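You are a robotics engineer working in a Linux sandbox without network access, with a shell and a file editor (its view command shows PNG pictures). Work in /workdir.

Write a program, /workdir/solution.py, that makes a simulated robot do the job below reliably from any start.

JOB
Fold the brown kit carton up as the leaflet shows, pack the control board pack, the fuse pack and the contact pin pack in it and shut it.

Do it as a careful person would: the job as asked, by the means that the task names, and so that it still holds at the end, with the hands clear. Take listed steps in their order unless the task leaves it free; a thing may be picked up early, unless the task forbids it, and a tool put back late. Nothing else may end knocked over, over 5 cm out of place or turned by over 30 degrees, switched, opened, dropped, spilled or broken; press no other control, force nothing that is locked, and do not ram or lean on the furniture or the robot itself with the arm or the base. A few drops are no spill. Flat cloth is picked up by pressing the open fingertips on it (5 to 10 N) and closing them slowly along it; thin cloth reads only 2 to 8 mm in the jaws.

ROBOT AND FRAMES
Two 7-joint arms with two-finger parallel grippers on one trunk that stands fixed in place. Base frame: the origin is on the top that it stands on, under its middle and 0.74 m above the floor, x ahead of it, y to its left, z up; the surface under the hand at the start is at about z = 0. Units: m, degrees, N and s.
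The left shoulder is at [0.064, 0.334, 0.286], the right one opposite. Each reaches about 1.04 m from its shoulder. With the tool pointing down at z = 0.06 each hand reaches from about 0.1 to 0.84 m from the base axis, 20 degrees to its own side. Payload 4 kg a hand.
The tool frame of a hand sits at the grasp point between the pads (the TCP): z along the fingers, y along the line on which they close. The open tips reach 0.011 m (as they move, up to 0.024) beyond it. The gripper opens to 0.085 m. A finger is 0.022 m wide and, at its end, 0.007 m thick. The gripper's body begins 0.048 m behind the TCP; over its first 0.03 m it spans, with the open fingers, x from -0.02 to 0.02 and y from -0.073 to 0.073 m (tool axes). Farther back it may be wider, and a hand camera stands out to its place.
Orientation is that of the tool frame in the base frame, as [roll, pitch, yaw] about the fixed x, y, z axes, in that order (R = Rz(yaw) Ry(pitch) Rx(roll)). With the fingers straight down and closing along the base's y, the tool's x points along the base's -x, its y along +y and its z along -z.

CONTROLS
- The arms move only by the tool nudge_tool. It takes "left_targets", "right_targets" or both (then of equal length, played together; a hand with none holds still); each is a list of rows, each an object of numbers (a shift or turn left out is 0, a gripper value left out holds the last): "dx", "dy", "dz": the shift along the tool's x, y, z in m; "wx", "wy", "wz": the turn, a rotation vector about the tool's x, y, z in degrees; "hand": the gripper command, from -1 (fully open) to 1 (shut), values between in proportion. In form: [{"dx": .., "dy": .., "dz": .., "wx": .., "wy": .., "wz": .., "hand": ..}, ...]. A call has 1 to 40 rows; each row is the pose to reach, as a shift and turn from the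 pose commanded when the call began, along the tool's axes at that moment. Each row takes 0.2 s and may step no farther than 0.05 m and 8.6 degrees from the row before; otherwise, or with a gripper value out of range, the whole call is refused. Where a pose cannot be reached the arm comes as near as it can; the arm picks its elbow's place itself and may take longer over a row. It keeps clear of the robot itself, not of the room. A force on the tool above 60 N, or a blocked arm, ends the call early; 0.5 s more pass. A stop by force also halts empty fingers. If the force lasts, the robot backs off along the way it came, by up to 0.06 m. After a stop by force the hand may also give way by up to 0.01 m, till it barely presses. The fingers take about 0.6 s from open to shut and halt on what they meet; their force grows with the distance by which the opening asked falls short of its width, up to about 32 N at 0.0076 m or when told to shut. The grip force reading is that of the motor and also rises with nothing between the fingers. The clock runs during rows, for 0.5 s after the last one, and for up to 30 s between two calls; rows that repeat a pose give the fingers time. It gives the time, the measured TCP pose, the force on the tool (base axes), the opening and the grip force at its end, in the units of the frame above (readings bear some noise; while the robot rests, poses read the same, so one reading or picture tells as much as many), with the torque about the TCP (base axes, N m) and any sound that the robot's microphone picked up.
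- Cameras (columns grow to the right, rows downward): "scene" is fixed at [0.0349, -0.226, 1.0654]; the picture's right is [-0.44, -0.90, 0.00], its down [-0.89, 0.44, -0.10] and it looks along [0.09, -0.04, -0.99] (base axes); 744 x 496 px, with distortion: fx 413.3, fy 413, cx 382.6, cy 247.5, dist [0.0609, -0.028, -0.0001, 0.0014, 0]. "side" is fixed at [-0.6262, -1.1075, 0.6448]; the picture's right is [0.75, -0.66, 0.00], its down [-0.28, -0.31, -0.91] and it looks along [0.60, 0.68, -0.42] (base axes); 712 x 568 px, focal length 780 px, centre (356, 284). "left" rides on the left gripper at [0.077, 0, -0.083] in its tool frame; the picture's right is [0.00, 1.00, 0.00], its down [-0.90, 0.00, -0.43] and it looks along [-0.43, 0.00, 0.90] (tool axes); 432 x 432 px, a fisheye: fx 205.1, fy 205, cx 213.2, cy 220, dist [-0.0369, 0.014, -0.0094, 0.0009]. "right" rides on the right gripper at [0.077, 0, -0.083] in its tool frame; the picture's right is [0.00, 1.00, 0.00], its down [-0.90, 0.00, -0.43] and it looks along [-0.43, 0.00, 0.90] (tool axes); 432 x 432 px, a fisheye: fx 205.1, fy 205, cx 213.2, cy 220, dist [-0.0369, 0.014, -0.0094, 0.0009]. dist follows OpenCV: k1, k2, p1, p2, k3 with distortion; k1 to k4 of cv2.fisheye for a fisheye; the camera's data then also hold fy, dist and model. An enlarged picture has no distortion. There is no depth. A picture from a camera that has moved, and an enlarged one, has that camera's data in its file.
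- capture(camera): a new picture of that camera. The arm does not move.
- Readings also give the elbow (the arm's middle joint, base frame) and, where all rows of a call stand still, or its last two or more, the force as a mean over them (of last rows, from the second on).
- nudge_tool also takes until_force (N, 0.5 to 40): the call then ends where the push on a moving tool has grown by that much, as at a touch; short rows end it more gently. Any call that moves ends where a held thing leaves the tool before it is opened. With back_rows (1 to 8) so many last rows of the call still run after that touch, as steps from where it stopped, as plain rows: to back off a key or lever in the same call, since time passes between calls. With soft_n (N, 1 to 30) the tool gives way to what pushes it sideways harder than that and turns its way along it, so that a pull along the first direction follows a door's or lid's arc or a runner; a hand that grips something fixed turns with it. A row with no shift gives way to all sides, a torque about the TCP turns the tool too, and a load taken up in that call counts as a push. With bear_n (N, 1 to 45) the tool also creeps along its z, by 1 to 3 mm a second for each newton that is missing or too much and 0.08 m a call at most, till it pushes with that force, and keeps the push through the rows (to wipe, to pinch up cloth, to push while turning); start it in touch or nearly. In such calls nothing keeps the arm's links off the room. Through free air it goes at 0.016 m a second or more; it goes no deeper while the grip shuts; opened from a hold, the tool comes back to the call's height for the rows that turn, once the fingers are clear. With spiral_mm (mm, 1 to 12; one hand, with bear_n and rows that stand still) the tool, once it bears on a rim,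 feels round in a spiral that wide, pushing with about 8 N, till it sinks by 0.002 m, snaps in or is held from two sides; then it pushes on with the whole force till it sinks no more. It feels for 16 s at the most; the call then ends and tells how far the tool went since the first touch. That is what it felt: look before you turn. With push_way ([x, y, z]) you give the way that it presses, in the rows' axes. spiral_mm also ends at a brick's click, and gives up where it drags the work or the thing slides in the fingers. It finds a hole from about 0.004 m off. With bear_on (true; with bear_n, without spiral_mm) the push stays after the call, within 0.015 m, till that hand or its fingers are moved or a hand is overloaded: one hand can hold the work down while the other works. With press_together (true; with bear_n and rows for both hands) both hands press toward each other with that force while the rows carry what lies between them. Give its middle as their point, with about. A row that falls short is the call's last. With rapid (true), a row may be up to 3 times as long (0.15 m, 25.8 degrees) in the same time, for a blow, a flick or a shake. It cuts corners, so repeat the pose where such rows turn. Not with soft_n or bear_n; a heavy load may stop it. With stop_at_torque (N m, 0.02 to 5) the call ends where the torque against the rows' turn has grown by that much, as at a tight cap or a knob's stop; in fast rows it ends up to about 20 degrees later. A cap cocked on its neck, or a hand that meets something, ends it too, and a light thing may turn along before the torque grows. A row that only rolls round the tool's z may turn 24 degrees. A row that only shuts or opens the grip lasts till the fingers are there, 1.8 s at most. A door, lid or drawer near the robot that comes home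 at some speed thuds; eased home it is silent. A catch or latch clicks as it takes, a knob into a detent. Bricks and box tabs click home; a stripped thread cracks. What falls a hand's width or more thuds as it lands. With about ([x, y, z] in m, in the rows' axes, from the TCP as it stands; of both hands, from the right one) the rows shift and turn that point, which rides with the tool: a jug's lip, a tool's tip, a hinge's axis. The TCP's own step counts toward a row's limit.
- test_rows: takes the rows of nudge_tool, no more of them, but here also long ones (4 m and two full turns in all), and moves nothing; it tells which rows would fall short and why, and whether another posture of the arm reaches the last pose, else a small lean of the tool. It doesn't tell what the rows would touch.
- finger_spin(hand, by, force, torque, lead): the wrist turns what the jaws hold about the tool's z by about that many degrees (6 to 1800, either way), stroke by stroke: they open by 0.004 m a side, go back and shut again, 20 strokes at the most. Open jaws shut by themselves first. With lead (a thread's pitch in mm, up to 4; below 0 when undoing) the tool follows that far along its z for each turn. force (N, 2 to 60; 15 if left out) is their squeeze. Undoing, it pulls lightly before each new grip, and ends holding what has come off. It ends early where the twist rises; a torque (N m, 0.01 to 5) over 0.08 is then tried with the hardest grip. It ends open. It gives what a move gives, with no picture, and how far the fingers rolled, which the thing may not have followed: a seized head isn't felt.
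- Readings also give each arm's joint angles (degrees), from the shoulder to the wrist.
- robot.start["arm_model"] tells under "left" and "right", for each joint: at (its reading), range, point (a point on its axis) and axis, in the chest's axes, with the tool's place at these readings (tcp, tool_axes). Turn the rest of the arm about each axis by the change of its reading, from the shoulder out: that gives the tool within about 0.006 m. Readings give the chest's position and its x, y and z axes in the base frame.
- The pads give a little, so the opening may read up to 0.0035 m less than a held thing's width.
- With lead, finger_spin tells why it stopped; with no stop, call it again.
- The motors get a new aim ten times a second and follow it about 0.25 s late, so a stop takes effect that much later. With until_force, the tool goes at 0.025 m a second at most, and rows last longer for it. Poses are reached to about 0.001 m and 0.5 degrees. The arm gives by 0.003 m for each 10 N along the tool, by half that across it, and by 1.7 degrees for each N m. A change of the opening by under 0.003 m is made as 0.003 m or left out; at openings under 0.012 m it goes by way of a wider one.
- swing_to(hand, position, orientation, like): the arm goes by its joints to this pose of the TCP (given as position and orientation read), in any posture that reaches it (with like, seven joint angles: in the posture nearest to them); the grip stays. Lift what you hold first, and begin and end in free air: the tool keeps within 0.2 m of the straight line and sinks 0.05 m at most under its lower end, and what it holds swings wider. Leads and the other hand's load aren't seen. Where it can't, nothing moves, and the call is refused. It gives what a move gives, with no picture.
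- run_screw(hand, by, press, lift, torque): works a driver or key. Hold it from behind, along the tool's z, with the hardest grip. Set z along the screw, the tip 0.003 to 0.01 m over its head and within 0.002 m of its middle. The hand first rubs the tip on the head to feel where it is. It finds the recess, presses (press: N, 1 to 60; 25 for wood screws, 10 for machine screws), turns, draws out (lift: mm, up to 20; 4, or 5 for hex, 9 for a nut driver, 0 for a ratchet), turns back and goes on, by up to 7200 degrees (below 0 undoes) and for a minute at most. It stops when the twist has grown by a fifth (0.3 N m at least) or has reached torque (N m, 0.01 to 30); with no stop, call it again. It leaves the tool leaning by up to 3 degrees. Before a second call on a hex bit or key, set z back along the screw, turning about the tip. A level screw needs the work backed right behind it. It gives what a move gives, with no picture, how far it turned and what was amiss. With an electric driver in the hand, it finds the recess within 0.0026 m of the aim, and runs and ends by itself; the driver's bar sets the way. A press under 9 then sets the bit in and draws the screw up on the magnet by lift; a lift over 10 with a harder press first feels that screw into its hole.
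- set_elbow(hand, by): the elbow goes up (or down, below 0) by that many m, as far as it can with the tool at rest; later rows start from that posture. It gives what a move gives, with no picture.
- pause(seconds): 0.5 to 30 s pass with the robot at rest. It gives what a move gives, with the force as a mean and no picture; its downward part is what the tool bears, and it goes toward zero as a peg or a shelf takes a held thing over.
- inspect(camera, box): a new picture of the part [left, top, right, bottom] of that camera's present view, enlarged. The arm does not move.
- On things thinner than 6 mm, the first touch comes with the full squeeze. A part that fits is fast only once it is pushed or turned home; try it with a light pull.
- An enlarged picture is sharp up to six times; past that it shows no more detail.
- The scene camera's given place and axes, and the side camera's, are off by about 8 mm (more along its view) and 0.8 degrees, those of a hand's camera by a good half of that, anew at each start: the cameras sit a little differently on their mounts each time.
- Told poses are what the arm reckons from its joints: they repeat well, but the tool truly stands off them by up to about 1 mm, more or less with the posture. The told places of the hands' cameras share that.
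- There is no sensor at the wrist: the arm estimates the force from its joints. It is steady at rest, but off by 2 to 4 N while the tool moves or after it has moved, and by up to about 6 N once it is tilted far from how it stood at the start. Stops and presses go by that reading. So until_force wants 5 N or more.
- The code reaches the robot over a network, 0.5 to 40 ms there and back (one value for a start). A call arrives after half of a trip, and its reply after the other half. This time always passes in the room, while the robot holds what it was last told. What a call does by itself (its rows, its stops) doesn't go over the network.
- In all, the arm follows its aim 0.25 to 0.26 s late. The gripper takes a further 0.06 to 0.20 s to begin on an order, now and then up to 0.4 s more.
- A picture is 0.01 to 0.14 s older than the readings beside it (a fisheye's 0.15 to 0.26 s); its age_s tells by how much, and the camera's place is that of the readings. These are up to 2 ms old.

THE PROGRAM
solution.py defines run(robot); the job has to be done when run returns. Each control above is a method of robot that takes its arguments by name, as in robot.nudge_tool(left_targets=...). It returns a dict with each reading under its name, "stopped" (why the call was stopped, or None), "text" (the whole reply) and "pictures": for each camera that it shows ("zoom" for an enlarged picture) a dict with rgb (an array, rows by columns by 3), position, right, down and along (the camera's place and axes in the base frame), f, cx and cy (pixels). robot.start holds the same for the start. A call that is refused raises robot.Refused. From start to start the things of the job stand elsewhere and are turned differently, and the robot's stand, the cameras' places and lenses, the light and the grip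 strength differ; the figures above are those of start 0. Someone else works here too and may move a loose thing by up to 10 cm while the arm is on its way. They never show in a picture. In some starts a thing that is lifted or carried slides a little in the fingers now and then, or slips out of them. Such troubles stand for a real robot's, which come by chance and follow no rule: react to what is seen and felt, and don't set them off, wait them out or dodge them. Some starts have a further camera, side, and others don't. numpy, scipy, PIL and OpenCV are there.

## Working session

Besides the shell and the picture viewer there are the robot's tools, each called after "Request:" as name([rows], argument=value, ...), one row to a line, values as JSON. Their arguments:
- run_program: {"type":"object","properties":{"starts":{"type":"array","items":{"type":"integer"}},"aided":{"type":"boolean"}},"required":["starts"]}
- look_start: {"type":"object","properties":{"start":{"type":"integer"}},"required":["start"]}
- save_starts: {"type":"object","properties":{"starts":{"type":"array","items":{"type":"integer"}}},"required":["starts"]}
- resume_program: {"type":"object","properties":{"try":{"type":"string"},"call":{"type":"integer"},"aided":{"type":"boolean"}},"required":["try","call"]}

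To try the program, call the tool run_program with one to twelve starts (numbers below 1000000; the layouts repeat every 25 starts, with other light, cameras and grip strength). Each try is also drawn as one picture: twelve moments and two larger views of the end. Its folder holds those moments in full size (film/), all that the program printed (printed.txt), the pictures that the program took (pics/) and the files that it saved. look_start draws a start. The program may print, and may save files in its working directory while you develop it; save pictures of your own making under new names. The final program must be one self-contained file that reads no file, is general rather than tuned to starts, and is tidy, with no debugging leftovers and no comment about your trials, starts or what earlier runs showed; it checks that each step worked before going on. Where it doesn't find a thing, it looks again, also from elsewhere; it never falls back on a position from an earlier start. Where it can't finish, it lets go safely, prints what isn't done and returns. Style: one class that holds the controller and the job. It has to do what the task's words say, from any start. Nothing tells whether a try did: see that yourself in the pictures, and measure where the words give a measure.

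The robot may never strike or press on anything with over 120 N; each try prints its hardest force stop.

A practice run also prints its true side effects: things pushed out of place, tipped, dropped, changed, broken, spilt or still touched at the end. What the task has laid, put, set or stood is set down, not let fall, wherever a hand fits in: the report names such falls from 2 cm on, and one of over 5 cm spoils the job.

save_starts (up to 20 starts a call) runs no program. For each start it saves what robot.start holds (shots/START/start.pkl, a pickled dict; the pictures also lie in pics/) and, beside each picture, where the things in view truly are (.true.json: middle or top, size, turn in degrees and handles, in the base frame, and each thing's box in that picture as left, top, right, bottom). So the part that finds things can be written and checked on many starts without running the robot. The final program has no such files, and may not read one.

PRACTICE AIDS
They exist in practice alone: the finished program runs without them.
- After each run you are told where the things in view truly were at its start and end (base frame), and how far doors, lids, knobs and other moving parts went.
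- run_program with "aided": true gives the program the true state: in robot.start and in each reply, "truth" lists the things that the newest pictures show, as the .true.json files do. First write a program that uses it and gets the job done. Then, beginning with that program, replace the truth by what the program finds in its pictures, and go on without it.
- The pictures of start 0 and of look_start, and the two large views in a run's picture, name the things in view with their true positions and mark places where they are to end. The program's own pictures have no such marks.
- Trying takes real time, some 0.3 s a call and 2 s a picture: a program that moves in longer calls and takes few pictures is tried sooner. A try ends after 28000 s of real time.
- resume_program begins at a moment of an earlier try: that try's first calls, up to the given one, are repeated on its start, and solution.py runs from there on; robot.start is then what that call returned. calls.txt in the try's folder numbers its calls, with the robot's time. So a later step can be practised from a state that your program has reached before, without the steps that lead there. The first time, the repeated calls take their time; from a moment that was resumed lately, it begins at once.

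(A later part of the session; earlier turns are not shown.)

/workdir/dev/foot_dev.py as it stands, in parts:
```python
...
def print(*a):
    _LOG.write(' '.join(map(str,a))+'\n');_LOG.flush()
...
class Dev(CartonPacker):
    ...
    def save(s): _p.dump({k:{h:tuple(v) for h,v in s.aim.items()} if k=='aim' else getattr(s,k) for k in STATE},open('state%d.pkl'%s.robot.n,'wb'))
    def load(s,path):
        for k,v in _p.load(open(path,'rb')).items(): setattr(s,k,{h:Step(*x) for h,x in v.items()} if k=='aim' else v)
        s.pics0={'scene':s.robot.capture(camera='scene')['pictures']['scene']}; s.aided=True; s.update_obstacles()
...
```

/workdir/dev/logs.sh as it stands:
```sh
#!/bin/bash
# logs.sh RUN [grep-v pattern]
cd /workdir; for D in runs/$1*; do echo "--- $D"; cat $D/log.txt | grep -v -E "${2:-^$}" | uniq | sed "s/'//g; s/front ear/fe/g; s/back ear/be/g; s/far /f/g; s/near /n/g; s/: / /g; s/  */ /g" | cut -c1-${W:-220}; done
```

```bash
cd /workdir; W=200 dev/logs.sh 065_start34; W=200 dev/logs.sh 065_start38
```

```text
--- runs/065_start34
#26 t67 c16 survey [ 0.247 -0.14 ] 1 err [0.5 1.1] 0.2 shots11
#26 t67 c18 station fside [ 0.24 -0.075] 0 
 pack err board right [1.6 3.1] 1.2
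#41 t104 c18 aside board [0.32 0.42]
#55 t130 c19 aside fuse [ 0.32 -0.51]
#68 t149 c20 aside pin [ 0.2 -0.57]
#78 t163 c21 moved6 [ 0.242 -0.077] -0 err [-0.2 1.8] -0.0 
#78 t163 c22 == fside r 0.1 -0.0 v c1.4 pin -0.06,-0.04 0.5 -0.0 u c0.8
#116 t244 c23 track [ 0.241 -0.078] 0 err [ 0.6 -0.6] 0.0 {fside (94, 87), ffe (-21, -18), fbe (-20, -18)} 
#116 t244 c38 station nside [ 0.24 -0.155] 0 
#128 t276 c40 == nside l -0.1 0.0 v c0.3 pin 0.06,0.00 -0.4 -0.4 v c2.3
 REFUSED swing_to right it found no way there; nothing moved
#152 t320 c41 track [ 0.24 -0.153] -1 err [-0.3 -0.1] -0.1 {nside (106, 88), nfe (-24, -19), nbe (-22, -19)} 
#152 t320 c42 == ffe l 0.0 0.0 u c0.6 pin -0.03,0.04 0.4 -0.4 v c1.1
 REFUSED swing_to right it found no way there; nothing moved
#161 t342 c43 track [ 0.24 -0.153] -1 err [1.3 0.1] -0.1 {nside (106, 88)} 
#165 t345 c43 track [ 0.24 -0.153] -1 err [ 1.6 -0.1] -0.2 {nside (104, 88)} 
#171 t360 c43 track [ 0.24 -0.153] -1 err [1.8 0.8] -0.3 {ffe (83, 86), nside (103, 88)} 
#171 t360 c44 == fbe r 0.0 0.0 u c0.8 pin 0.00,-0.10 0.4 -0.4 v c0.9
 REFUSED swing_to left it found no way there; nothing moved
 REFUSED swing_to right it found no way there; nothing moved
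#193 t404 c46 track [ 0.243 -0.155] -2 err [0.7 1.1] -0.2 {fbe (85, 84)} 
#193 t404 c48 station nfe [ 0.24 -0.075] 0 
#207 t429 c49 moved6 [ 0.24 -0.076] -0 err [1.2 1.5] -0.2 
#207 t429 c50 == nfe l 0.0 0.0 v c0.5 pin 0.03,0.04 -0.4 0.4 v c0.9
#223 t458 c51 track [ 0.24 -0.076] -0 err [-1.1 0.6] -0.1 {nfe (85, 83)} 
#223 t458 c52 == nbe l -0.2 -0.0 v c1.7 pin 0.00,-0.10 -0.3 -0.0 v c0.7
 REFUSED swing_to right it found no way there; nothing moved
#240 t484 c52 track [ 0.24 -0.076] -0 err [-0.8 0.6] 0.1 {nbe (82, 84)} 
#241 t484 c53 == inner l -0.0 -0.1 u c0.5 pin 0.00,0.09 0.5 -0.0 v c1.6
 REFUSED swing_to right it found no way there; nothing moved
 REFUSED swing_to left it found no way there; nothing moved
#282 t554 c61 track [ 0.24 -0.074] -0 err [-0.4 0.2] -0.2 {rim (3, 36), inner (44, 8)} shots6
#282 t554 c62 == front l -0.0 -0.2 u c0.6 pin 0.00,0.15 0.5 -0.0 v c1.2
#286 t564 c62 track [ 0.24 -0.074] -0 err [1.8 1.9] -0.2 {rim (3, 36), inner (43, 8)} 
#290 t568 c62 track [ 0.24 -0.074] -0 err [1.4 1.5] -0.4 {rim (3, 36), inner (43, 8)} 
#302 t595 c63 track [ 0.24 -0.072] -0 err [2.3 0.2] 0.1 {front (52, 51), rim (3, 47), inner (43, 8)} shots3
#302 t595 c63 == rim l -0.0 -0.1 v c0.4
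#306 t601 c64 track [ 0.24 -0.072] -0 err [1.7 1.7] -0.3 {rim (3, 47), inner (44, 8)} 
 #312 nudge_tool [stopped in row 4 (left hand) the force on the tool passed its limit at 63 N (the readings are from after the stop); the commanded pose is now the measured one]
 #312 t616 c64 l tip [ 1.4 -57.2 7.8] lag [0. 0. 0.] F [0. 2. 2.] w 0.0 SHORT
#312 t616 c64 TROUBLE a hand was stopped on its way
#316 t620 c64 moved20 [ 0.241 -0.091] -1 err [1.3 0.5] 0.1 {front (57, 52), rim (35, 56), inner (86, 35)} 
#316 t620 c64 == rim l -0.0 -0.1 v c0.3 pin 0.00,0.15 0.5 -0.0 v c1.1
#320 t624 c65 track [ 0.241 -0.091] -1 err [1.5 0.6] 0.1 {rim (34, 56), inner (86, 35)} 
#324 t627 c65 track [ 0.241 -0.091] -1 err [1.7 1.3] -0.0 {rim (34, 56), inner (86, 35)} 
 #329 nudge_tool [stopped in row 3 (right hand) the force on the tool passed its limit at 60 N (the readings are from after the stop); the commanded pose is now the measured one]
 #329 t640 c65 l tip [ 1.2 -50.2 4.4] lag [0. 0. 0.] F [-1. 2. 3.] w 0.0 SHORT
#329 t640 c65 TROUBLE a hand was stopped on its way
#333 t644 c65 moved25 [ 0.242 -0.115] -1 err [1.4 0.6] 0.1 {front (58, 52), rim (31, 56), inner (86, 40)} 
#333 t644 c66 == rim l -0.0 -0.1 v c0.3 pin 0.00,0.15 0.5 -0.0 v c1.2
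#337 t648 c66 track [ 0.242 -0.115] -1 err [1.2 0.4] 0.1 {rim (31, 56), inner (86, 40)} 
#341 t651 c66 track [ 0.242 -0.115] -1 err [1.4 1.4] -0.1 {rim (32, 56), inner (86, 40)} 
#353 t676 c66 TROUBLE the tabs of the front wall do not click into their slots
#357 t678 c67 moved6 [ 0.243 -0.121] -0 err [1.8 1.7] -0.1 {front (54, 52), rim (29, 56), inner (85, 58)} 
#357 t678 c67 == rim l -0.0 -0.1 v c0.3 pin 0.00,0.15 0.5 -0.0 v c1.2
#361 t681 c67 track [ 0.243 -0.121] -0 err [1.6 1.4] -0.3 {rim (30, 56), inner (85, 58)} 
#365 t684 c68 track [ 0.243 -0.121] -0 err [1.7 1.7] -0.4 {rim (30, 56), inner (84, 58)} 
#377 t709 c68 TROUBLE the tabs of the front wall do not click into their slots
#381 t712 c68 track [ 0.243 -0.121] -0 err [1.8 1.4] -0.0 {front (37, 32), rim (26, 56), inner (85, 58)} 
#381 t712 c68 == rim l -0.0 -0.1 v c0.3 pin 0.00,0.15 0.5 -0.0 v c1.2
#385 t716 c69 track [ 0.243 -0.121] -0 err [1.6 1.6] -0.2 {rim (27, 56), inner (86, 58)} 
#389 t719 c69 track [ 0.243 -0.121] -0 err [1.5 1.8] -0.3 {rim (26, 56), inner (86, 58)} 
#401 t744 c69 TROUBLE the tabs of the front wall do not click into their slots
#405 t746 c69 track [ 0.243 -0.121] -0 err [1.5 1.9] 0.0 {front (35, 30), rim (27, 56), inner (86, 58)} 
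#405 t746 c70 == rim l -0.0 -0.1 v c0.3 pin 0.00,0.15 0.5 -0.0 v c1.2
#409 t749 c70 track [ 0.243 -0.121] -0 err [2.1 1.4] -0.2 {rim (27, 56), inner (87, 58)} 
#413 t752 c70 track [ 0.243 -0.121] -0 err [1.9 2.3] -0.2 {rim (26, 56), inner (86, 58)} 
#425 t777 c70 TROUBLE the tabs of the front wall do not click into their slots
#429 t780 c71 track [ 0.244 -0.121] -0 err [1.7 2. ] 0.0 {front (34, 29), rim (27, 56), inner (86, 58)} 
Stopped, since the tabs of the front wall do not click into their slots. Not done folding the rim, folding the flap, folding the nwing, folding the fwing, folding the back, making room to shut the car
#431 t782 c71 END
--- runs/065_start38
#26 t66 c16 survey [ 0.077 -0.156] -10 err [-1.1 0.4] 0.6 shots11
#26 t66 c18 station fside [ 0.21 -0.045] 0 
#40 t104 c19 aside pin [ 0.32 -0.45]
#44 t110 c20 track [ 0.077 -0.156] -10 err [-2.9 -1.6] 0.6 
#50 t120 c20 moved30 [ 0.206 -0.085] -10 err [-0.5 1.3] 0.3 
#59 t132 c21 moved15 [ 0.214 -0.056] -6 err [-1.3 0.5] -0.4 
#68 t139 c22 moved13 [ 0.216 -0.052] -5 err [-1.3 0.6] -0.5 
#77 t146 c23 moved12 [ 0.217 -0.051] -5 err [-2. 0.6] -0.2 
#86 t153 c23 moved10 [ 0.217 -0.05 ] -4 err [-2.1 0.4] -0.0 
#86 t153 c25 == fside r 0.1 0.0 v c0.9 pin -0.06,0.00 0.4 -0.4 u c0.8
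#108 t201 c27 track [ 0.216 -0.05 ] -4 err [-0.4 -1.9] 0.4 {fside (90, 90), ffe (-29, -29), fbe (-29, -29)} 
#108 t201 c37 station nside [ 0.24 -0.085] 0 
#123 t239 c39 aside pin [ 0.26 -0.78]
#133 t249 c39 moved9 [ 0.23 -0.081] -0 err [-0.9 1. ] 0.1 
#142 t256 c42 == nside l -0.1 -0.0 v c0.8 pin 0.06,0.00 -0.4 0.4 v c2.4
 REFUSED swing_to right it found no way there; nothing moved
#169 t308 c43 track [ 0.24 -0.084] -0 err [-0.7 3.3] 0.4 {nside (91, 89), nfe (-26, -27), nbe (-27, -27)} 
#169 t308 c44 == ffe l 0.0 0.0 v c0.3 pin 0.00,0.10 -0.3 -0.0 v c0.6
#186 t336 c44 track [ 0.24 -0.084] -0 err [-0.7 1.4] -0.4 {ffe (83, 84)} 
#186 t336 c46 == fbe l 0.2 0.0 u c2.3 pin 0.00,-0.10 0.5 0.0 u c1.9
 REFUSED swing_to right it found no way there; nothing moved
#195 t353 c46 track [ 0.24 -0.084] -0 err [1.7 2. ] -0.0 
#205 t371 c46 track [ 0.24 -0.084] -0 err [1.1 1.8] -0.3 {fbe (85, 85)} 
#205 t371 c47 == nfe l -0.2 -0.0 v c2.0 pin 0.00,0.10 -0.3 -0.0 v c0.7
 REFUSED swing_to right it found no way there; nothing moved
#224 t410 c48 track [ 0.24 -0.084] -0 err [-1.1 1.2] -0.3 {nfe (83, 84)} 
#224 t410 c49 == nbe l 0.0 0.0 v c1.2 pin 0.03,-0.04 -0.4 -0.4 v c0.9
#240 t437 c50 track [ 0.24 -0.084] -0 err [-0.3 2. ] 0.6 {nbe (85, 85)} 
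#241 t437 c51 == inner l -0.0 -0.1 u c0.5 pin 0.00,0.09 -0.2 0.2 v c0.2
 REFUSED swing_to right it found no way there; nothing moved
#266 t476 c52 track [ 0.239 -0.085] 0 err [-0.7 2.2] -0.2 {inner (49, 47)} 
#266 t476 c52 == front l -0.0 -0.1 u c0.6 pin 0.00,0.09 -0.3 -0.0 v c0.4
#286 t519 c53 track [ 0.238 -0.086] 0 err [-2.1 -1.1] 0.6 {front (45, 48)} 
#286 t519 c54 == rim l -0.0 -0.1 v c0.3 pin 0.00,0.15 -0.5 -0.0 v c1.0
 #302 nudge_tool [heard click, click]
#307 t552 c55 track [ 0.238 -0.084] 0 err [-2.4 -0.2] 0.3 {front (89, 90), rim (85, 81), inner (95, 98)} 
#308 t552 c56 == flap l 0.0 0.4 u c0.9 pin 0.00,0.05 0.4 0.4 v c1.5
 REFUSED swing_to right it found no way there; nothing moved
 REFUSED swing_to left it found no way there; nothing moved
#334 t605 c58 track [ 0.238 -0.083] 0 err [-1.2 -1.2] 0.6 {flap (53, 52)} 
#334 t605 c59 station nwing [0.195 0.075] 0 
 REFUSED swing_to left it found no way there; nothing moved
#352 t645 c64 moved20 [0.213 0.077] -7 err [-1.5 0.8] 0.3 
#361 t652 c65 moved16 [0.211 0.076] -7 err [-1.1 1. ] 0.5 
#370 t660 c66 moved14 [0.209 0.076] -6 err [-0.8 0.4] 0.3 
#379 t667 c67 moved14 [0.208 0.076] -6 err [-1.3 0.3] 0.3 
#388 t674 c68 moved13 [0.207 0.075] -6 err [-1. 0.7] 0.4 
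#388 t674 c68 == nwing l -0.1 -0.0 v c0.3 pin 0.05,0.21 -0.5 -0.0 u c0.6
#393 t684 c68 track [0.207 0.075] -6 err [-3.1 0.7] 0.4 
#408 t714 c69 track [0.208 0.076] -6 err [-2.2 0.7] 0.4 {nwing (88, 89)} 
#408 t714 c70 == fwing l 0.1 0.0 v c0.7 pin -0.05,0.18 0.4 0.4 v c2.6
 REFUSED swing_to right it found no way there; nothing moved
#432 t769 c71 track [0.208 0.076] -6 err [ 0.1 -1.3] 0.2 {fwing (89, 86)} 
#432 t769 c72 == back r 0.0 0.0 u c1.2 pin 0.00,-0.08 -0.4 0.6 v c0.9
#452 t799 c73 moved6 [0.205 0.07 ] -5 err [-0.6 -0.8] 0.4 {back (20, 35)} 
#452 t799 c73 == back r -0.0 -0.1 u c1.0
#456 t804 c73 track [0.205 0.07 ] -5 err [-0.9 -1. ] 0.3 {lid (0, -20)} 
#465 t818 c74 track [0.203 0.069] -3 err [-0.9 -0.9] 0.1 {back (22, 37)} 
#465 t818 c74 == back r 0.0 -0.1 u c0.9
#469 t823 c74 track [0.203 0.069] -3 err [-1. -0.9] 0.1 {lid (0, -20)} 
#478 t838 c74 track [0.2 0.069] -2 err [-0.9 -1.1] 0.1 {back (22, 37)} 
#478 t838 c75 == back r 0.0 -0.1 u c0.9
#482 t843 c75 track [0.2 0.069] -2 err [-1.2 -0.9] -0.1 {lid (0, -20)} 
#491 t857 c75 track [0.197 0.069] -1 err [-0.7 -1.1] 0.3 {back (22, 37)} 
#491 t857 c76 == back r 0.0 -0.1 u c0.8
#495 t862 c76 track [0.197 0.069] -1 err [-0.7 -1. ] 0.3 {lid (0, -20)} 
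#504 t877 c76 track [0.195 0.068] 1 err [-0.6 -0.9] -0.1 {back (21, 37)} 
#504 t877 c76 == back r 0.0 -0.1 u c0.8
#508 t882 c77 track [0.195 0.068] 1 err [-0.7 -1. ] -0.1 {lid (0, -20)} 
#517 t896 c77 track [0.192 0.067] 2 err [-0.1 -1.2] -0.0 {back (21, 37)} 
Stopped, since the back does not stay folded. Not done folding the back, making room to shut the carton, packing the control board pack, packing the fuse pack, packing the contact pin pack, shutting t
#519 t899 c77 END
```

```bash
cd /workdir; W=190 dev/logs.sh 065_start40; W=190 dev/logs.sh 065_start36;  W=190 dev/logs.sh 065_start33; W=190 dev/logs.sh 065_start32
```

```text
--- runs/065_start40
#28 t80 c15 survey [0.126 0.147] -4 err [-0.4 -0.7] -0.1 shots11
#28 t80 c16 station fside [ 0.15 -0.075] 0 
#42 t121 c17 aside pin [0.23 0.54]
#53 t138 c18 moved34 [ 0.15 -0.023] -10 err [-0.1 -0.5] -0.1 
#63 t149 c19 moved8 [ 0.144 -0.067] -3 err [-0.8 0.3] -0.4 
#72 t156 c21 == fside l 0.1 -0.0 v c0.6 pin -0.06,-0.04 0.5 -0.0 u c2.7
#101 t215 c22 track [ 0.146 -0.074] -2 err [-0.1 -1.9] -0.1 {fside (99, 87), ffe (-21, -19), fbe (-22, -19)} 
#101 t215 c26 station nside [ 0.195 -0.115] 12 
#109 t233 c27 track [ 0.146 -0.074] -2 err [-0.7 -1.1] -0.0 {fside (99, 87)} 
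#115 t240 c27 moved15 [ 0.186 -0.105] 5 err [-0.7 -1.1] -0.1 {fside (99, 87)} 
#121 t251 c28 track [ 0.186 -0.105] 5 err [-0.7 0.9] -0.0 {fside (98, 87)} 
#128 t257 c28 track [ 0.193 -0.113] 10 err [-0.9 1.5] -0.2 {fside (97, 87)} 
Stopped, since there is no place where both hands reach the carton. Not done folding the nside, folding the ffe, folding the fbe, folding the nfe, folding the nbe, folding the inner, folding
#130 t289 c63 END
--- runs/065_start36
#26 t64 c16 survey [ 0.151 -0.158] -3 err [-0.9 -0.1] 0.1 shots11
#26 t64 c19 station fside [0.15 0.075] 0 
#38 t104 c20 aside pin [ 0.11 -0.69]
#47 t120 c21 moved26 [0.154 0.028] 2 err [-0.3 1.9] 0.2 
#56 t130 c21 moved13 [0.15 0.058] 1 err [ 0.2 -0.2] -0.1 
#59 t131 c22 track [0.15 0.058] 1 err [-1. -3.1] 0.2 
#65 t137 c24 == fside l 0.1 -0.0 v c0.5 pin -0.06,0.00 0.4 0.4 v c2.3
#88 t187 c26 track [0.147 0.069] 0 err [-0.4 1.5] 0.1 {fside (90, 91), ffe (-32, -32), fbe (-31, -32)} 
#88 t187 c27 == nside r -0.1 0.0 v c1.1 pin 0.06,-0.04 -0.4 -0.4 v c2.3
#108 t224 c28 BADVISION track [0.148 0.068] 0 err [-0.1 1.9] 0.2 {nside (-7, 12), nfe (-32, 0), nbe (-32, 0)} 
#108 t224 c29 == nside r -0.1 -0.0 v c1.3
#122 t252 c30 BADVISION track [0.149 0.068] 0 err [0.1 0.9] 0.3 {nside (13, 15), nfe (-32, 0), nbe (-32, 0)} 
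#122 t252 c31 == nside r -0.1 -0.0 v c1.3
#136 t281 c31 BADVISION track [0.15 0.068] 0 err [0.2 0.3] 0.2 {nside (13, 16), nfe (-32, 0), nbe (-32, -1)} 
#136 t281 c32 == nside r -0.1 -0.0 v c1.4
#146 t302 c33 BADVISION track [0.151 0.067] -0 err [-0.2 0.9] 0.0 {nside (14, 16), nfe (-32, 0), nbe (-32, -1)} 
#146 t302 c36 station nside [0.165 0.075] 0 
#158 t318 c38 == nside r -0.1 0.0 v c0.7 pin 0.06,-0.04 -0.4 -0.4 v c2.5
 REFUSED swing_to left it found no way there; nothing moved
#177 t347 c38 BADVISION track [0.165 0.075] -0 err [-0.2 2.3] -0.0 {nside (14, 16), nfe (-32, 0), nbe (-32, -1)} 
#177 t347 c39 == nside r -0.1 0.0 v c0.6
#187 t367 c39 BADVISION track [0.166 0.074] -0 err [-0.3 1.4] -0.1 {nside (13, 17), nfe (-32, 0), nbe (-32, -1)} 
Stopped, since the nside does not stay folded. Not done folding the nside, folding the ffe, folding the fbe, folding the nfe, folding the nbe, folding the inner, folding the front, folding t
#189 t370 c39 END
--- runs/065_start33
#27 t65 c16 survey [ 0.102 -0.155] 6 err [-0.6 -0.5] -0.1 shots11
#27 t65 c17 station fside [0.09 0.075] 0 
#37 t91 c19 pack not seen pin [scene]
 pack err pin right [-1.4 1.5] -2.5
#58 t125 c21 aside pin [ 0.35 -0.48]
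#68 t151 c22 moved34 [0.092 0.023] 12 err [-1.4 -0. ] 0.2 
#77 t162 c23 moved18 [0.081 0.056] 5 err [-0.1 -0.9] -0.2 
#80 t164 c23 track [0.081 0.056] 5 err [-1.5 -2.4] 0.2 
#86 t170 c24 moved9 [0.083 0.068] 3 err [ 0.5 -1.8] -0.3 
#89 t171 c24 track [0.083 0.068] 3 err [ 0.1 -3.3] -0.3 
#95 t177 c24 moved5 [0.084 0.073] 2 err [ 1.1 -1.8] -0.3 
#95 t177 c25 == fside r 0.1 -0.0 v c0.6 pin -0.06,-0.04 0.5 0.0 v c2.0
#120 t226 c26 track [0.084 0.073] 2 err [-0.1 0.6] -0.2 {fside (90, 89), ffe (-25, -26), fbe (-25, -26)} 
#120 t226 c27 == nside r -0.1 0.0 v c0.9 pin 0.06,-0.04 -0.4 -0.4 v c2.4
 REFUSED swing_to left it found no way there; nothing moved
#147 t284 c28 BADVISION track [0.085 0.072] 2 err [-0.4 0. ] 0.1 {nside (11, 12), nfe (-32, 0), nbe (-32, 0)} 
#147 t284 c29 == nside r -0.1 0.0 v c0.7
#157 t306 c30 BADVISION track [0.086 0.072] 2 err [-0.7 0.5] -0.2 {nside (16, 15), nfe (-32, 0), nbe (-32, -1)} 
#157 t306 c31 == nside r -0.1 0.0 v c0.7
#167 t326 c31 BADVISION track [0.086 0.072] 2 err [-0.9 -0.5] -0.0 {nside (16, 16), nfe (-32, 0), nbe (-32, -1)} 
#167 t326 c32 == nside r -0.1 0.0 v c0.7
#177 t346 c32 BADVISION track [0.088 0.07 ] 1 err [-0.6 0.2] -0.1 {nside (17, 18), nfe (-32, 0), nbe (-32, -1)} 
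#177 t346 c33 == nside r -0.1 -0.0 v c0.6
#187 t367 c33 BADVISION track [0.087 0.07 ] 1 err [-0.5 0.5] -0.2 {nside (18, 18), nfe (-32, 0), nbe (-32, -1)} 
#187 t367 c34 == nside r -0.1 0.0 v c0.6
#197 t387 c35 BADVISION track [0.087 0.071] 1 err [-0.6 0.1] 0.1 {nside (18, 18), nfe (-32, 0), nbe (-32, -1)} 
Stopped, since the nside does not stay folded. Not done folding the nside, folding the ffe, folding the fbe, folding the nfe, folding the nbe, folding the inner, folding the front, folding t
#199 t390 c35 END
--- runs/065_start32
#25 t56 c16 survey [ 0.193 -0.024] -35 err [-0.4 -0.6] -0.2 shots11
#25 t56 c18 station fside [ 0.24 -0.075] 0 
 pack err board left [-1.6 -0.6] -2.5
#38 t89 c19 aside board [0.26 0.51]
#51 t119 c19 aside fuse [ 0.26 -0.51]
#64 t142 c20 aside pin [ 0.14 -0.57]
#75 t153 c25 moved74 [ 0.195 -0.044] -29 err [-0.8 -0.3] -0.2 shots3
#85 t166 c28 moved73 [ 0.194 -0.046] -29 err [ 0.2 -0.6] -0.0 shots3
#95 t179 c29 BADVISION moved49 [ 0.195 -0.05 ] -28 err [ 5.6 -8.9] 7.7 
#105 t187 c30 moved68 [ 0.195 -0.051] -27 err [-0.1 -0.9] -0.2 shots3
#116 t197 c35 moved67 [ 0.195 -0.052] -27 err [-0.2 -0.8] 0.1 shots3
#116 t197 c37 == fside l 0.1 0.0 v c0.7 pin -0.06,0.04 0.5 -0.0 v c1.6
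 REFUSED swing_to right it found no way there; nothing moved
#131 t230 c38 track [ 0.195 -0.052] -27 err [ 1.9 -1.9] -0.0 
#141 t256 c39 track [ 0.195 -0.052] -27 err [ 1.4 -1.6] 0.8 {fside (105, 86), ffe (-14, -15), fbe (-17, -15)} 
#141 t256 c43 station nside [ 0.24 -0.075] 0 
#147 t269 c43 track [ 0.195 -0.052] -27 err [ 0.7 -0. ] 0.3 {fside (105, 86)} 
#153 t276 c44 moved58 [ 0.199 -0.06 ] -24 err [ 1. -0.1] 0.0 {fside (105, 86)} 
#156 t278 c44 track [ 0.199 -0.06 ] -24 err [ 0.6 -0.1] 0.0 {fside (104, 86)} 
#163 t284 c44 moved53 [ 0.202 -0.068] -22 err [ 0.3 -0.7] -0.0 {fside (105, 86)} 
#166 t286 c45 track [ 0.202 -0.068] -22 err [ 0.5 -0. ] 0.1 {fside (104, 86)} 
#172 t292 c45 moved51 [ 0.204 -0.07 ] -21 err [0.6 0.1] -0.2 {fside (104, 86)} 
#175 t294 c46 track [ 0.204 -0.07 ] -21 err [ 0.3 -0.1] -0.1 {fside (104, 86)} 
#181 t300 c46 moved51 [ 0.204 -0.071] -20 err [-0. -0.4] -0.1 {fside (104, 86)} 
#184 t302 c47 track [ 0.204 -0.071] -20 err [ 0.3 -0.3] 0.0 {fside (104, 86)} 
#190 t307 c47 moved50 [ 0.205 -0.072] -20 err [-0. -0.1] 0.1 {fside (104, 86)} 
#190 t307 c48 == nside l -0.2 0.0 u c5.3 pin 0.06,-0.04 -0.5 0.0 u c2.5
#196 t320 c48 track [ 0.205 -0.072] -20 err [-1.5 -0.9] 0.2 {fside (103, 86)} 
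 #198 nudge_tool [stopped in row 5 (right hand) the force on the tool passed its limit at 71 N (the readings are from after the stop); the commanded pose is now the measured one]
 #198 t323 c48 r tip [ 67.4 -44.8 20.6] lag [0. 0. 0.] F [ 3. -0. 7.] w 0.007 SHORT
#199 t324 c48 TROUBLE a fingertip did not come down on the card
#203 t326 c49 BADVISION track [ 0.205 -0.072] -20 err [-1.6 -1.1] 0.2 {fside (103, 76), nside (-1, 0), nfe (1, 0), nbe (2, 0)} 
#203 t326 c52 station nside [ 0.24 -0.075] 0 
#213 t338 c53 moved48 [ 0.205 -0.072] -20 err [-0.8 0.4] -0.1 
#223 t346 c54 moved48 [ 0.205 -0.072] -19 err [-0.3 -0.2] -0.0 
#232 t354 c54 moved47 [ 0.206 -0.072] -19 err [-0.6 0.1] -0.1 
#241 t361 c55 moved46 [ 0.207 -0.071] -19 err [-0.5 0.4] 0.1 
#250 t368 c56 moved44 [ 0.208 -0.071] -18 err [-0.8 -0.3] -0.0 
#250 t368 c58 station nside [ 0.24 -0.075] 0 
#259 t379 c59 moved43 [ 0.208 -0.07 ] -18 err [-0.1 -0.1] 0.1 
#268 t386 c60 moved43 [ 0.208 -0.07 ] -18 err [-0.3 0.3] 0.1 
#277 t394 c60 moved42 [ 0.209 -0.07 ] -17 err [-0.9 0.4] -0.0 
#286 t401 c61 moved41 [ 0.209 -0.069] -17 err [-0.5 -0.2] -0.0 
#295 t409 c62 moved40 [ 0.21 -0.069] -17 err [-0.7 0. ] 0.1 
#295 t409 c65 station nside [ 0.24 -0.075] 0 
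#304 t419 c66 moved40 [ 0.211 -0.069] -16 err [-0.4 0.3] -0.3 
#313 t426 c66 moved39 [ 0.211 -0.069] -16 err [-0.8 -0.4] -0.1 
#322 t434 c67 moved38 [ 0.212 -0.069] -15 err [-0.4 -0.2] -0.2 
#331 t441 c68 moved37 [ 0.212 -0.07 ] -15 err [-0.5 -0. ] 0.0 
#340 t448 c68 moved35 [ 0.214 -0.07 ] -15 err [-0.6 0.1] 0.2 
Stopped, since the two hands cannot both reach the carton. Not done folding the nside, folding the ffe, folding the fbe, folding the nfe, folding the nbe, folding the inner, folding the fron
#342 t451 c69 END
```

```bash
cd /workdir; ls runs/065_start36; ls runs/065_start36/film; ls runs/065_start36/pics | tail -30 | tr '\n' ' '; sed -n 88,125p runs/065_start36/calls.txt | cut -c1-200; cat dev/zs.py | head -30
```

```text
calls.txt
film
film.png
log.txt
map.pkl
pics
printed.txt
records.pkl
solution.py
state88.pkl
00_0s.png
01_8s.png
02_38s.png
03_64s.png
04_97s.png
05_119s.png
06_141s.png
07_178s.png
08_215s.png
09_272s.png
10_324s.png
11_370s.png
173_right.json 173_right.png 179_left.json 179_left.png 180_right.json 180_right.png 185_left.json 185_left.png 186_right.json 186_right.png 200_left.json 200_left.png 201_right.json 201_right.png 204_left.json 204_left.png 205_right.json 205_right.png 212_left.json 212_left.png 213_right.json 213_right.png 215_left.json 215_left.png 216_right.json 216_right.png 223_left.json 223_left.png 224_right.json 224_right.png 88 187.3 s capture
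89 189.8 s nudge_tool
90 192.1 s swing_to
91 194.2 s swing_to
92 194.2 s capture
93 194.2 s capture
94 195.4 s nudge_tool
95 196.9 s nudge_tool
96 196.9 s capture
97 197.0 s capture
98 198.7 s nudge_tool
99 200.6 s nudge_tool
100 201.3 s nudge_tool
101 203.0 s nudge_tool
102 206.5 s pause
103 208.6 s nudge_tool
104 214.5 s nudge_tool
105 221.0 s pause
106 223.5 s nudge_tool
107 223.5 s capture
108 223.6 s capture
109 225.9 s swing_to
110 225.9 s capture
111 225.9 s capture
112 227.7 s nudge_tool
113 229.6 s nudge_tool
114 230.2 s nudge_tool
115 232.0 s nudge_tool
116 235.5 s pause
117 237.6 s nudge_tool
118 243.5 s nudge_tool
119 250.0 s pause
120 252.5 s nudge_tool
121 252.5 s capture
122 252.5 s capture
123 254.7 s swing_to
124 254.7 s capture
125 254.8 s capture
import sys,glob,os
from PIL import Image,ImageDraw
D=sys.argv[1] if len(sys.argv)>1 and sys.argv[1]!='-' else sorted(glob.glob('/workdir/runs/*'))[-1]
pat=sys.argv[2] if len(sys.argv)>2 else 'zoom'
F=sorted(glob.glob(D+'/pics/*'+pat+'.png'),key=lambda f:int(os.path.basename(f).split('_')[0]))
if len(sys.argv)>3: F=eval('F['+sys.argv[3]+']')
n=len(F);cols=min(n,3 if n>4 else 2);W=1500//cols if n>1 else 900
ims=[Image.open(f) for f in F];ims=[i.resize((W,int(i.height*W/i.width)),Image.LANCZOS) for i in ims];H=max(i.height for i in ims)
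S=Image.new('RGB',(W*cols,H*((n+cols-1)//cols)))
for k,(i,f) in enumerate(zip(ims,F)): ImageDraw.Draw(i).text((4,4),os.path.basename(f),fill=(255,0,0),font_size=16); S.paste(i,(k%cols*W,k//cols*H))
S.save('/workdir/dev/s1.png'); print(n)
```

```bash
cd /workdir; ls runs/065_start36/pics | sort -n | sed -n 1,200p | grep png | tr '\n' ' '; python3 - <<'E'
from PIL import Image
fs=['runs/065_start36/film/08_215s.png','runs/065_start36/film/11_370s.png','runs/065_start33/film/11_390s.png']
import glob
fs=[fs[0],fs[1],sorted(glob.glob('runs/065_start33/film/*'))[-1],sorted(glob.glob('runs/065_start33/film/*'))[-3]]
ims=[Image.open(f) for f in fs]; print([i.size for i in ims])
W=750
ims=[i.resize((W,int(i.height*W/i.width))) for i in ims]
S=Image.new('RGB',(2*W,2*ims[0].height))
for k,i in enumerate(ims): S.paste(i,(k%2*W,k//2*ims[0].height))
S.save('dev/s1.png')
E
```

```text
000_left.png 000_right.png 000_scene.png 000_side.png 005_scene.png 006_scene.png 008_left.png 011_left.png 013_left.png 016_left.png 022_right.png 024_right.png 027_right.png 029_right.png 033_scene.png 036_right.png 049_right.png 052_left.png 053_right.png 059_left.png 060_right.png 062_left.png 063_right.png 069_left.png 070_right.png 072_left.png 073_right.png 079_left.png 080_right.png 089_left.png 090_right.png 093_left.png 094_right.png 106_left.png 107_right.png 112_left.png 113_right.png 116_left.png 117_right.png 129_left.png 130_right.png 133_left.png 134_right.png 145_left.png 146_right.png 148_left.png 149_right.png 161_left.png 162_right.png 164_left.png 165_right.png 172_left.png 173_right.png 179_left.png 180_right.png 185_left.png 186_right.png 200_left.png 201_right.png 204_left.png 205_right.png 212_left.png 213_right.png 215_left.png 216_right.png 223_left.png 224_right.png [(640, 400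), (640, 400), (640, 400), (640, 400)]
```

View /workdir/dev/s1.png

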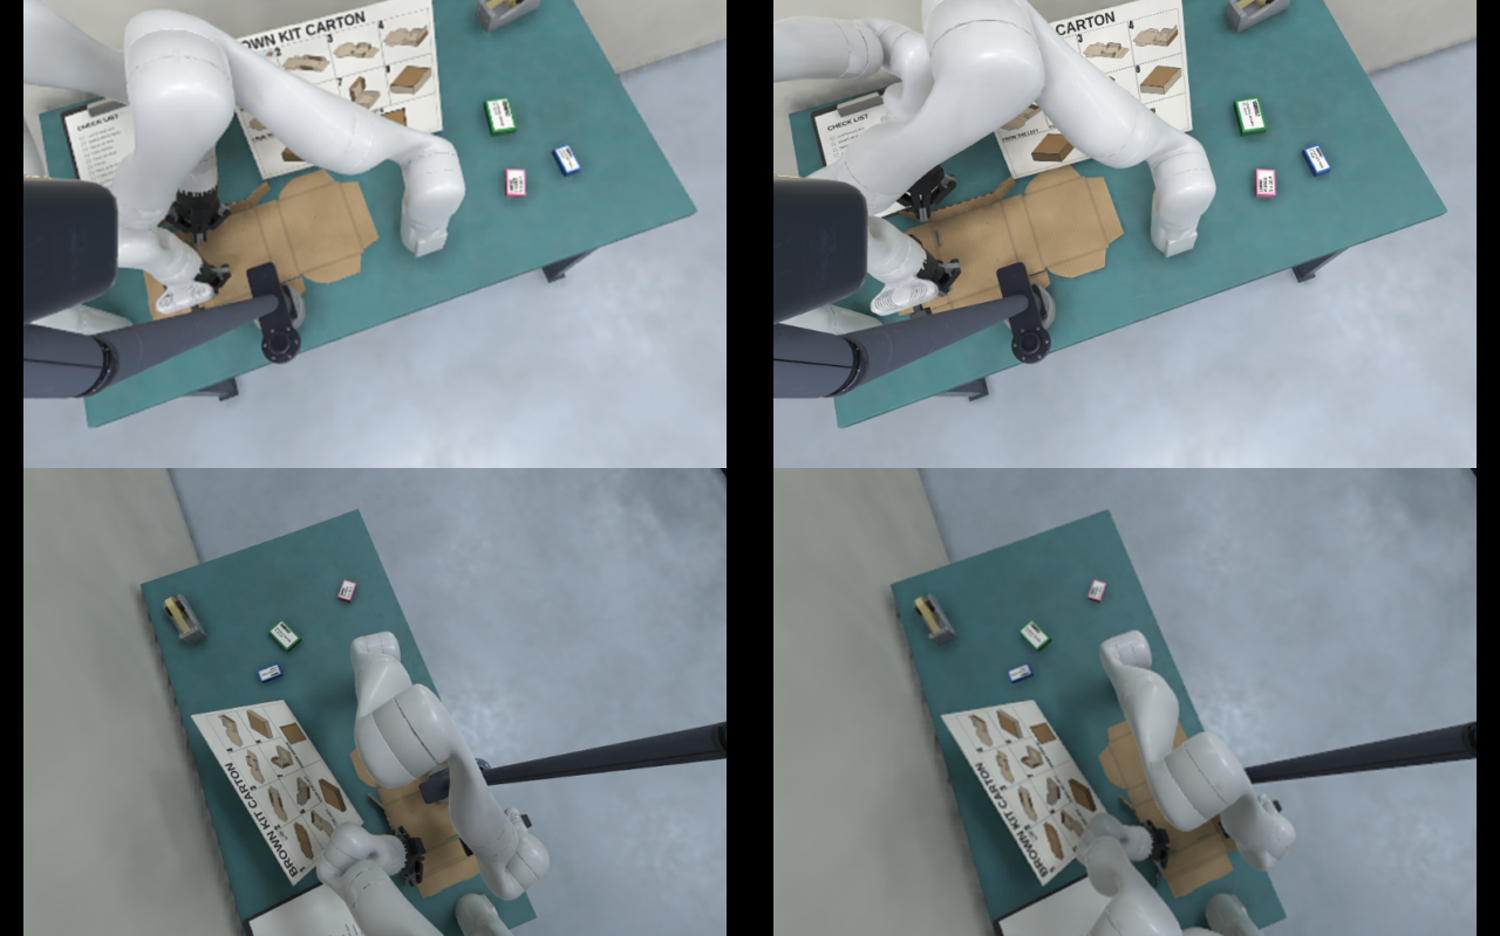

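```bash
cd /workdir; ls /tmp/dev_bak2 /tmp/dev_bak3; grep -n -A22 "def bend_inner\|def bend_" /tmp/dev_bak2/p3_job.py | head -60; grep -n -B1 -A32 "def lift_strokes" /tmp/dev_bak2/p3_job.py
```

```text
/tmp/dev_bak2:
blank.png
col.py
common.py
e1.py
fake.py
foot_dev.py
kin.py
lib0.py
log.sh
maps.py
mk.sh
p0_head.py
p1_motion.py
p2_vision.py
p3_job.py
s1.png
s2.png
sheet.py
t.py
t2.py
v1.py
why.py
zs.py

/tmp/dev_bak3:
blank.png
col.py
common.py
e1.py
fake.py
foot_dev.py
kin.py
lib0.py
log.sh
maps.py
mk.sh
p0_head.py
p1_motion.py
p2_vision.py
p3_job.py
s1.png
s2.png
sheet.py
t.py
t2.py
v1.py
why.py
zs.py
227:    def bend_work(self, _):
228-        """Shut fingers bend the inner wall's own crease. They bear toward it all the way, which spares the rim's."""
229-        moves, out = [], -self.lengthwise
230-        for hand, (axes, cost) in product(HANDS, self.lift_grips(out)):
231-            arc = []
232-            for roll in np.linspace(14, 120, 21):
233-                crease, along, normal = self.inner_wall(0, roll)
234-                below = np.interp(roll, (45, 100, 135), (0.008, 0.014, 0.018))
235-                arc.append(self.nose_at(crease + 0.04 * along + below * (axes[:, 2] if normal @ axes[:, 2] > 0 else -along), out, axes))
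236-            back = arc[-2:8:-2]
237-            moves.append(move_of(hand, self.lift_strokes(self.at(0, -0.128), out, 0.0482, axes)
238-                                 + [(arc, 0.008, 2), (back + [moved(back[-1], 0.01 * out + 0.05 * UP)], 0.015)], cost))
239-        return Work(moves, self.front_pins(), FRONT)
240-
241-    def front_work(self, _):
242-        """Shut fingers lift the front wall by the corner that the bent inner wall makes, and stand it up against the ears."""
243-        moves = []
244-        crease, out, up = self.crease("front")
245-        points = [crease + turn(np.cross(out, up), a) @ (np.interp(a, (30, 80), (0.047, 0.038)) * out - CARD / 2 * up)
246-                  for a in np.linspace(6, 90, 15)]
247-        for hand, (axes, cost) in product(HANDS, self.lift_grips(out)):
248-            arc = [self.nose_at(point, out, axes) for point in points]
249-            back = arc[:5:-2]
134-
135:    def lift_strokes(self, crease, out, length, axes, gap=0.009):
136-        """The fingertips bear on a panel's cut edge and lift it a little by friction; then they bear on it anew."""
137-        def nose(radius, degrees):
138-            return self.nose_at(crease + turn(np.cross(out, UP), degrees) @ (radius * out - 0.002 * UP), out, axes)
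139-
140-        down, touch = nose(length + gap, 0), nose(length - 0.008, 0)
141-        short = [nose(length - 0.009, a) for a in np.linspace(5, 31, 6)]
142-        return [([moved(down, 0.09 * UP), moved(down, 0.012 * UP)], 0.025), ([down, touch], 0.005), (short, 0.006, 3),
143-                ([moved(short[-1], 0.024 * out), moved(down, 0.008 * UP), down, nose(length - 0.005, 0)], 0.008)]
144-
145-    def lift(self, move, out):
146-        """Plays a move that begins with lift strokes. The edge is found by feel, and must come along."""
147-        hand, (approach, touch, short, again, *rest) = move.hand, move.tag
148-        self.perform(hand, [approach])
149-        shift = np.zeros(3)
150-        for wanted, height in ((0.0055, 0), (0.006, 0.0013), (0.0065, 0.0005), (0.005, 0.002), (0.0075, -0.0005)):
151-            shift = np.array([*shift[:2], height])
152-            self.perform(hand, [touch], shift)
153-            for _ in range(5):
154-                missing = wanted - self.lag(hand) @ out
155-                if abs(missing) < 0.001:
156-                    break
157-                shift = shift - 1.2 * missing * out
158-                self.perform(hand, [(touch.steps[-1:], 0.005)], shift)
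159-            self.perform(hand, [short], shift)
160-            if self.lag(hand) @ out > 0.0025:
161-                return self.perform(hand, [again, *rest], shift)
162-            self.perform(hand, [(again.steps[:2], 0.02)], shift)
163-        self.rise(hand)
164-        raise Stuck("the edge of a panel does not come up")
165-
166-    def flat_work(self, name, length, angle, offsets, pins):
167-        """Shut fingers carry a panel past upright and hold it there, so that it springs back to where it is wanted."""
```

```bash
cd /workdir; for r in 062_start5 062_start30 062_start55; do echo == $r; grep -n -i -E "inner|bend" runs/$r/log.txt | cut -c1-230 | head -8; done; ls runs | tr '\n' ' '
```

```text
== 062_start5
47:== inner
55:#162 t329 [ 0.2483 -0.052 ] 5.8 {'rim': 0.6, 'inner': 0.4}
62:      {'front': -73.7, 'rim': 1.1, 'inner': 38.2}
64:      {'front': -73.6, 'rim': 1.1, 'inner': 38.2}
66:      {'front': -19.0, 'rim': 1.2, 'inner': 38.0}
68:      {'front': -0.0, 'rim': 1.2, 'inner': 37.9}
70:      {'front': -0.0, 'rim': 1.2, 'inner': 37.9}
72:      {'front': 0.0, 'rim': 1.2, 'inner': 37.9}
== 062_start30
41:== inner
56:#162 t340 [ 0.2487 -0.066 ] 7.1 {'rim': 9.2, 'inner': 33.7}
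63:      {'front': 48.6, 'rim': 9.5, 'inner': 42.1}
65:      {'front': 91.0, 'rim': 18.8, 'inner': 69.4}
67:      {'front': 89.1, 'rim': 37.4, 'inner': 112.6}
69:      {'front': 90.2, 'rim': 65.3, 'inner': 114.5}
71:      {'front': 90.0, 'rim': 68.9, 'inner': 111.1}
74:      {'front': 89.6, 'rim': 80.9, 'inner': 99.6}
== 062_start55
002_start1 004_start18 005_start5 006_start5 007_start5 008_start5 009_start5 010_start24 011_start10 012_start24 013_start5 014_start5 015_start5 016_start5 017_start5 018_start5 019_start5 020_start5 021_start5 022_start5 023_start5 024_start5 025_start5 026_start5 027_start5 028_start5 029_start5 030_start5 031_start5 032_start5 033_start5 034_start5 035_start5 036_start5 037_start5 038_start5 039_start5 040_start5 041_start5 042_start5 043_start5 044_start5 045_start5 046_start5 047_start5 048_start5 049_start5 050_start5 051_start5 052_start5 053_start5 054_start5 055_start5 056_start5 057_start5 058_start5 059_start5 060_start30 060_start5 061_start5 062_start30 062_start5 062_start55 063_start30 064_start12 064_start13 064_start15 064_start21 064_start24 064_start3 064_start6 064_start9 065_start26 065_start29 065_start32 065_start33 065_start34 065_start36 065_start38 065_start40 
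```

```bash
cd /workdir/dev; cat > tt.py <<'E'
import pickle,sys,glob,numpy as np
for D in sorted(glob.glob('/workdir/runs/'+sys.argv[1]+'*')):
    R=pickle.load(open(D+'/records.pkl','rb')); print(D[-11:]); last={}
    for r in R:
        pose,ang=r['truth']
        ch={k:round(v) for k,v in ang.items() if abs(v-last.get(k,0))>2.5}
        last.update({k:ang[k] for k in ch})
        if ch: print('  ',r['n'],r['folded'][:1],str(ch).replace("'","").replace('front ear','fe').replace('back ear','be').replace('far ','f').replace('near ','n'))
E
for s in 26 29 34 38; do python3 tt.py 065_start$s; done; cat /workdir/dev/t.py; cat mk.sh; cat ed.py
```

```text
065_start26
   87 ['far side'] {fside: 89, ffe: -25, fbe: -25}
   108 ['near side'] {nside: 88, nfe: -21, nbe: -21}
   128 ['far front ear'] {ffe: 84}
   147 ['far back ear'] {fside: 78, fbe: 84}
   163 ['near front ear'] {nfe: 83}
   227 ['near back ear'] {nside: 85, nbe: 83}
   255 ['inner'] {rim: 13, inner: 33}
   265 ['inner'] {inner: 44}
   278 ['front'] {front: 50}
   289 ['front'] {rim: 16, inner: 58, fside: 86}
   308 ['front'] {front: 90, rim: 82, inner: 97, ffe: 90, nfe: 90}
   321 [] {fside: 89, nside: 89}
   335 ['flap'] {flap: 42}
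   351 ['flap'] {flap: 56}
   374 ['near wing'] {nwing: 88}
   419 ['far wing'] {fwing: 86}
   458 ['back'] {back: 37}
065_start29
   96 ['far side'] {fside: 90, ffe: -28, fbe: -28}
   116 ['near side'] {nside: 89, nfe: -25, nbe: -25}
   136 ['far front ear'] {ffe: 84}
   155 ['far back ear'] {fside: 79, fbe: 84}
   171 ['near front ear'] {nfe: 84}
   209 ['near back ear'] {nbe: 85}
   239 ['inner'] {rim: 10, inner: 37}
   264 ['front'] {front: 49, inner: 49}
   276 ['front'] {rim: 15, inner: 59, fside: 86, nside: 86}
   295 ['front'] {front: 90, rim: 81, inner: 98, ffe: 90, nfe: 90}
   304 ['flap'] {fside: 89, nside: 89}
   325 ['flap'] {flap: 54}
   347 ['near wing'] {nwing: 88}
   384 ['far wing'] {fwing: 87}
065_start34
   114 ['far side'] {fside: 87, ffe: -18, fbe: -18}
   150 ['near side'] {nside: 88, nfe: -19, nbe: -19}
   169 ['far front ear'] {fside: 83, ffe: 86}
   191 ['far back ear'] {fbe: 84}
   221 ['near front ear'] {nfe: 83}
   238 ['near back ear'] {nbe: 84}
   273 ['inner'] {rim: 36, inner: 8}
   299 ['front'] {front: 51, rim: 47}
   314 ['front'] {rim: 56, inner: 35, fside: 88}
   331 ['front'] {inner: 40}
   355 ['front'] {inner: 58}
   379 ['front'] {front: 32}
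065_start38
   106 ['far side'] {fside: 90, ffe: -29, fbe: -29}
   167 ['near side'] {nside: 89, nfe: -27, nbe: -27}
   184 ['far front ear'] {ffe: 84}
   203 ['far back ear'] {fside: 85, fbe: 85}
   222 ['near front ear'] {nfe: 84}
   238 ['near back ear'] {nside: 86, nbe: 85}
   264 ['inner'] {rim: 4, inner: 47}
   284 ['front'] {front: 48, inner: 52}
   305 ['front'] {front: 90, rim: 81, inner: 98, ffe: 90, nfe: 90}
   317 [] {fside: 89, nside: 89}
   332 ['flap'] {flap: 52}
   406 ['near wing'] {nwing: 89}
   430 ['far wing'] {fwing: 86}
   450 ['back'] {back: 35}
   454 [] {lid: -20}
def trial(d):
    d.run()
#!/bin/bash
cd /workdir; cat dev/p0_head.py dev/p1_motion.py $(ls dev/p2_vision.py 2>/dev/null) dev/p3_job.py dev/foot_dev.py dev/${1:-t.py} > solution.py; python3 -m py_compile solution.py
def sub(f,a,b,n=1):
    s=open(f).read(); assert s.count(a)>=1,(f,a); open(f,'w').write(s.replace(a,b) if n==0 else s.replace(a,b,n))
def between(f,a,b,new):
    s=open(f).read(); i=s.index(a); j=s.index(b,i) if b else len(s); open(f,'w').write(s[:i]+new+s[j:])
H,M,V,J,D=['/workdir/dev/'+f for f in('p0_head.py','p1_motion.py','p2_vision.py','p3_job.py','foot_dev.py')]
```

```bash
cd /workdir/dev; export OMP_NUM_THREADS=1 OPENBLAS_NUM_THREADS=1; cat rec.py v3.py; python3 - <<'E'
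import pickle
R=pickle.load(open('/workdir/runs/065_start26/records.pkl','rb'))
for r in R[-4:]: print(r['n'],[(s['n'],s['camera']) for s in r['shots']])
E
```

```text
import sys,time; sys.path.insert(0,'/workdir/dev')
from fake import *
np.set_printoptions(precision=2,suppress=True,linewidth=200)
class Run:
    def __init__(s,D):
        s.D=D=D if D[0]=='/' else '/workdir/runs/'+D
        calls=[int(l.split()[0]) for l in open(D+'/calls.txt') if l.split()[-1] in('capture','inspect')] if os.path.exists(D+'/calls.txt') else None
        F=sorted([f[:-4] for f in glob.glob(D+'/pics/*.png') if not os.path.basename(f).startswith('000') and os.path.exists(f[:-4]+'.json')],key=lambda f:int(os.path.basename(f).split('_')[0]))
        s.file=dict(zip(calls,F)); s.calls=calls; s.records=pickle.load(open(D+'/records.pkl','rb'))
        s.d=CartonPacker(Fake(0)); s.d.look=None
    def view(s,n):
        f=s.file[n]; return s.d.view_of(f.split('_')[-1],load(f))
    def rgb(s,n): return load(s.file[n])['rgb']
    def setup(s,r):
        d=s.d; d.carton,d.angles,d.camera_errors,d.casts=r['carton'],r['angles'],dict(r['errors']),dict(r['casts'])
        return [s.view(x['n']) for x in r['shots']]
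    def draw(s,n,view,pose,angles,scale=2,reach=0.004):
        im=cv2.resize(s.rgb(n),None,fx=scale,fy=scale,interpolation=cv2.INTER_CUBIC)
        for both in s.d.cover(view,pose,angles)[1]:
            cv2.polylines(im,[np.round(16*np.clip((both[1]+.5)*scale-.5,-4000,4000)).astype(np.int32)],True,(255,0,0),1,cv2.LINE_AA,4)
        for p in s.d.edges(view,pose,angles,reach)[3]: cv2.circle(im,np.round((p+.5)*scale-.5).astype(int),1,(255,255,0),-1)
        return im
def sheet(ims,cols,name='s1.png'):
    h=max(i.shape[0] for i in ims);w=max(i.shape[1] for i in ims); S=np.zeros((h*((len(ims)+cols-1)//cols),w*cols,3),np.uint8)
    for k,i in enumerate(ims): S[k//cols*h:k//cols*h+i.shape[0],k%cols*w:k%cols*w+i.shape[1]]=i
    cv2.imwrite('/workdir/dev/'+name,S[:,:,::-1])
from rec import *
R=Run(sys.argv[1]); ims=[]
for n in eval(sys.argv[2]):
    r=next(r for r in R.records if any(x['n']==n for x in r['shots'])); R.setup(r)
    pose,ang=r['truth'] if len(sys.argv)<4 else r['got']; ims.append(R.draw(n,R.view(n),pose,{**r['got'][1],**ang},2 if len(eval(sys.argv[2]))<3 else 1.2))
sheet(ims,2 if len(ims)<3 else 3)
506 [(507, 'left'), (508, 'right'), (513, 'left'), (516, 'left')]
520 [(521, 'left'), (522, 'right'), (527, 'left')]
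531 [(532, 'left'), (533, 'right'), (534, 'scene')]
536 [(537, 'left'), (538, 'right'), (539, 'scene'), (544, 'scene'), (545, 'left'), (546, 'right')]
```

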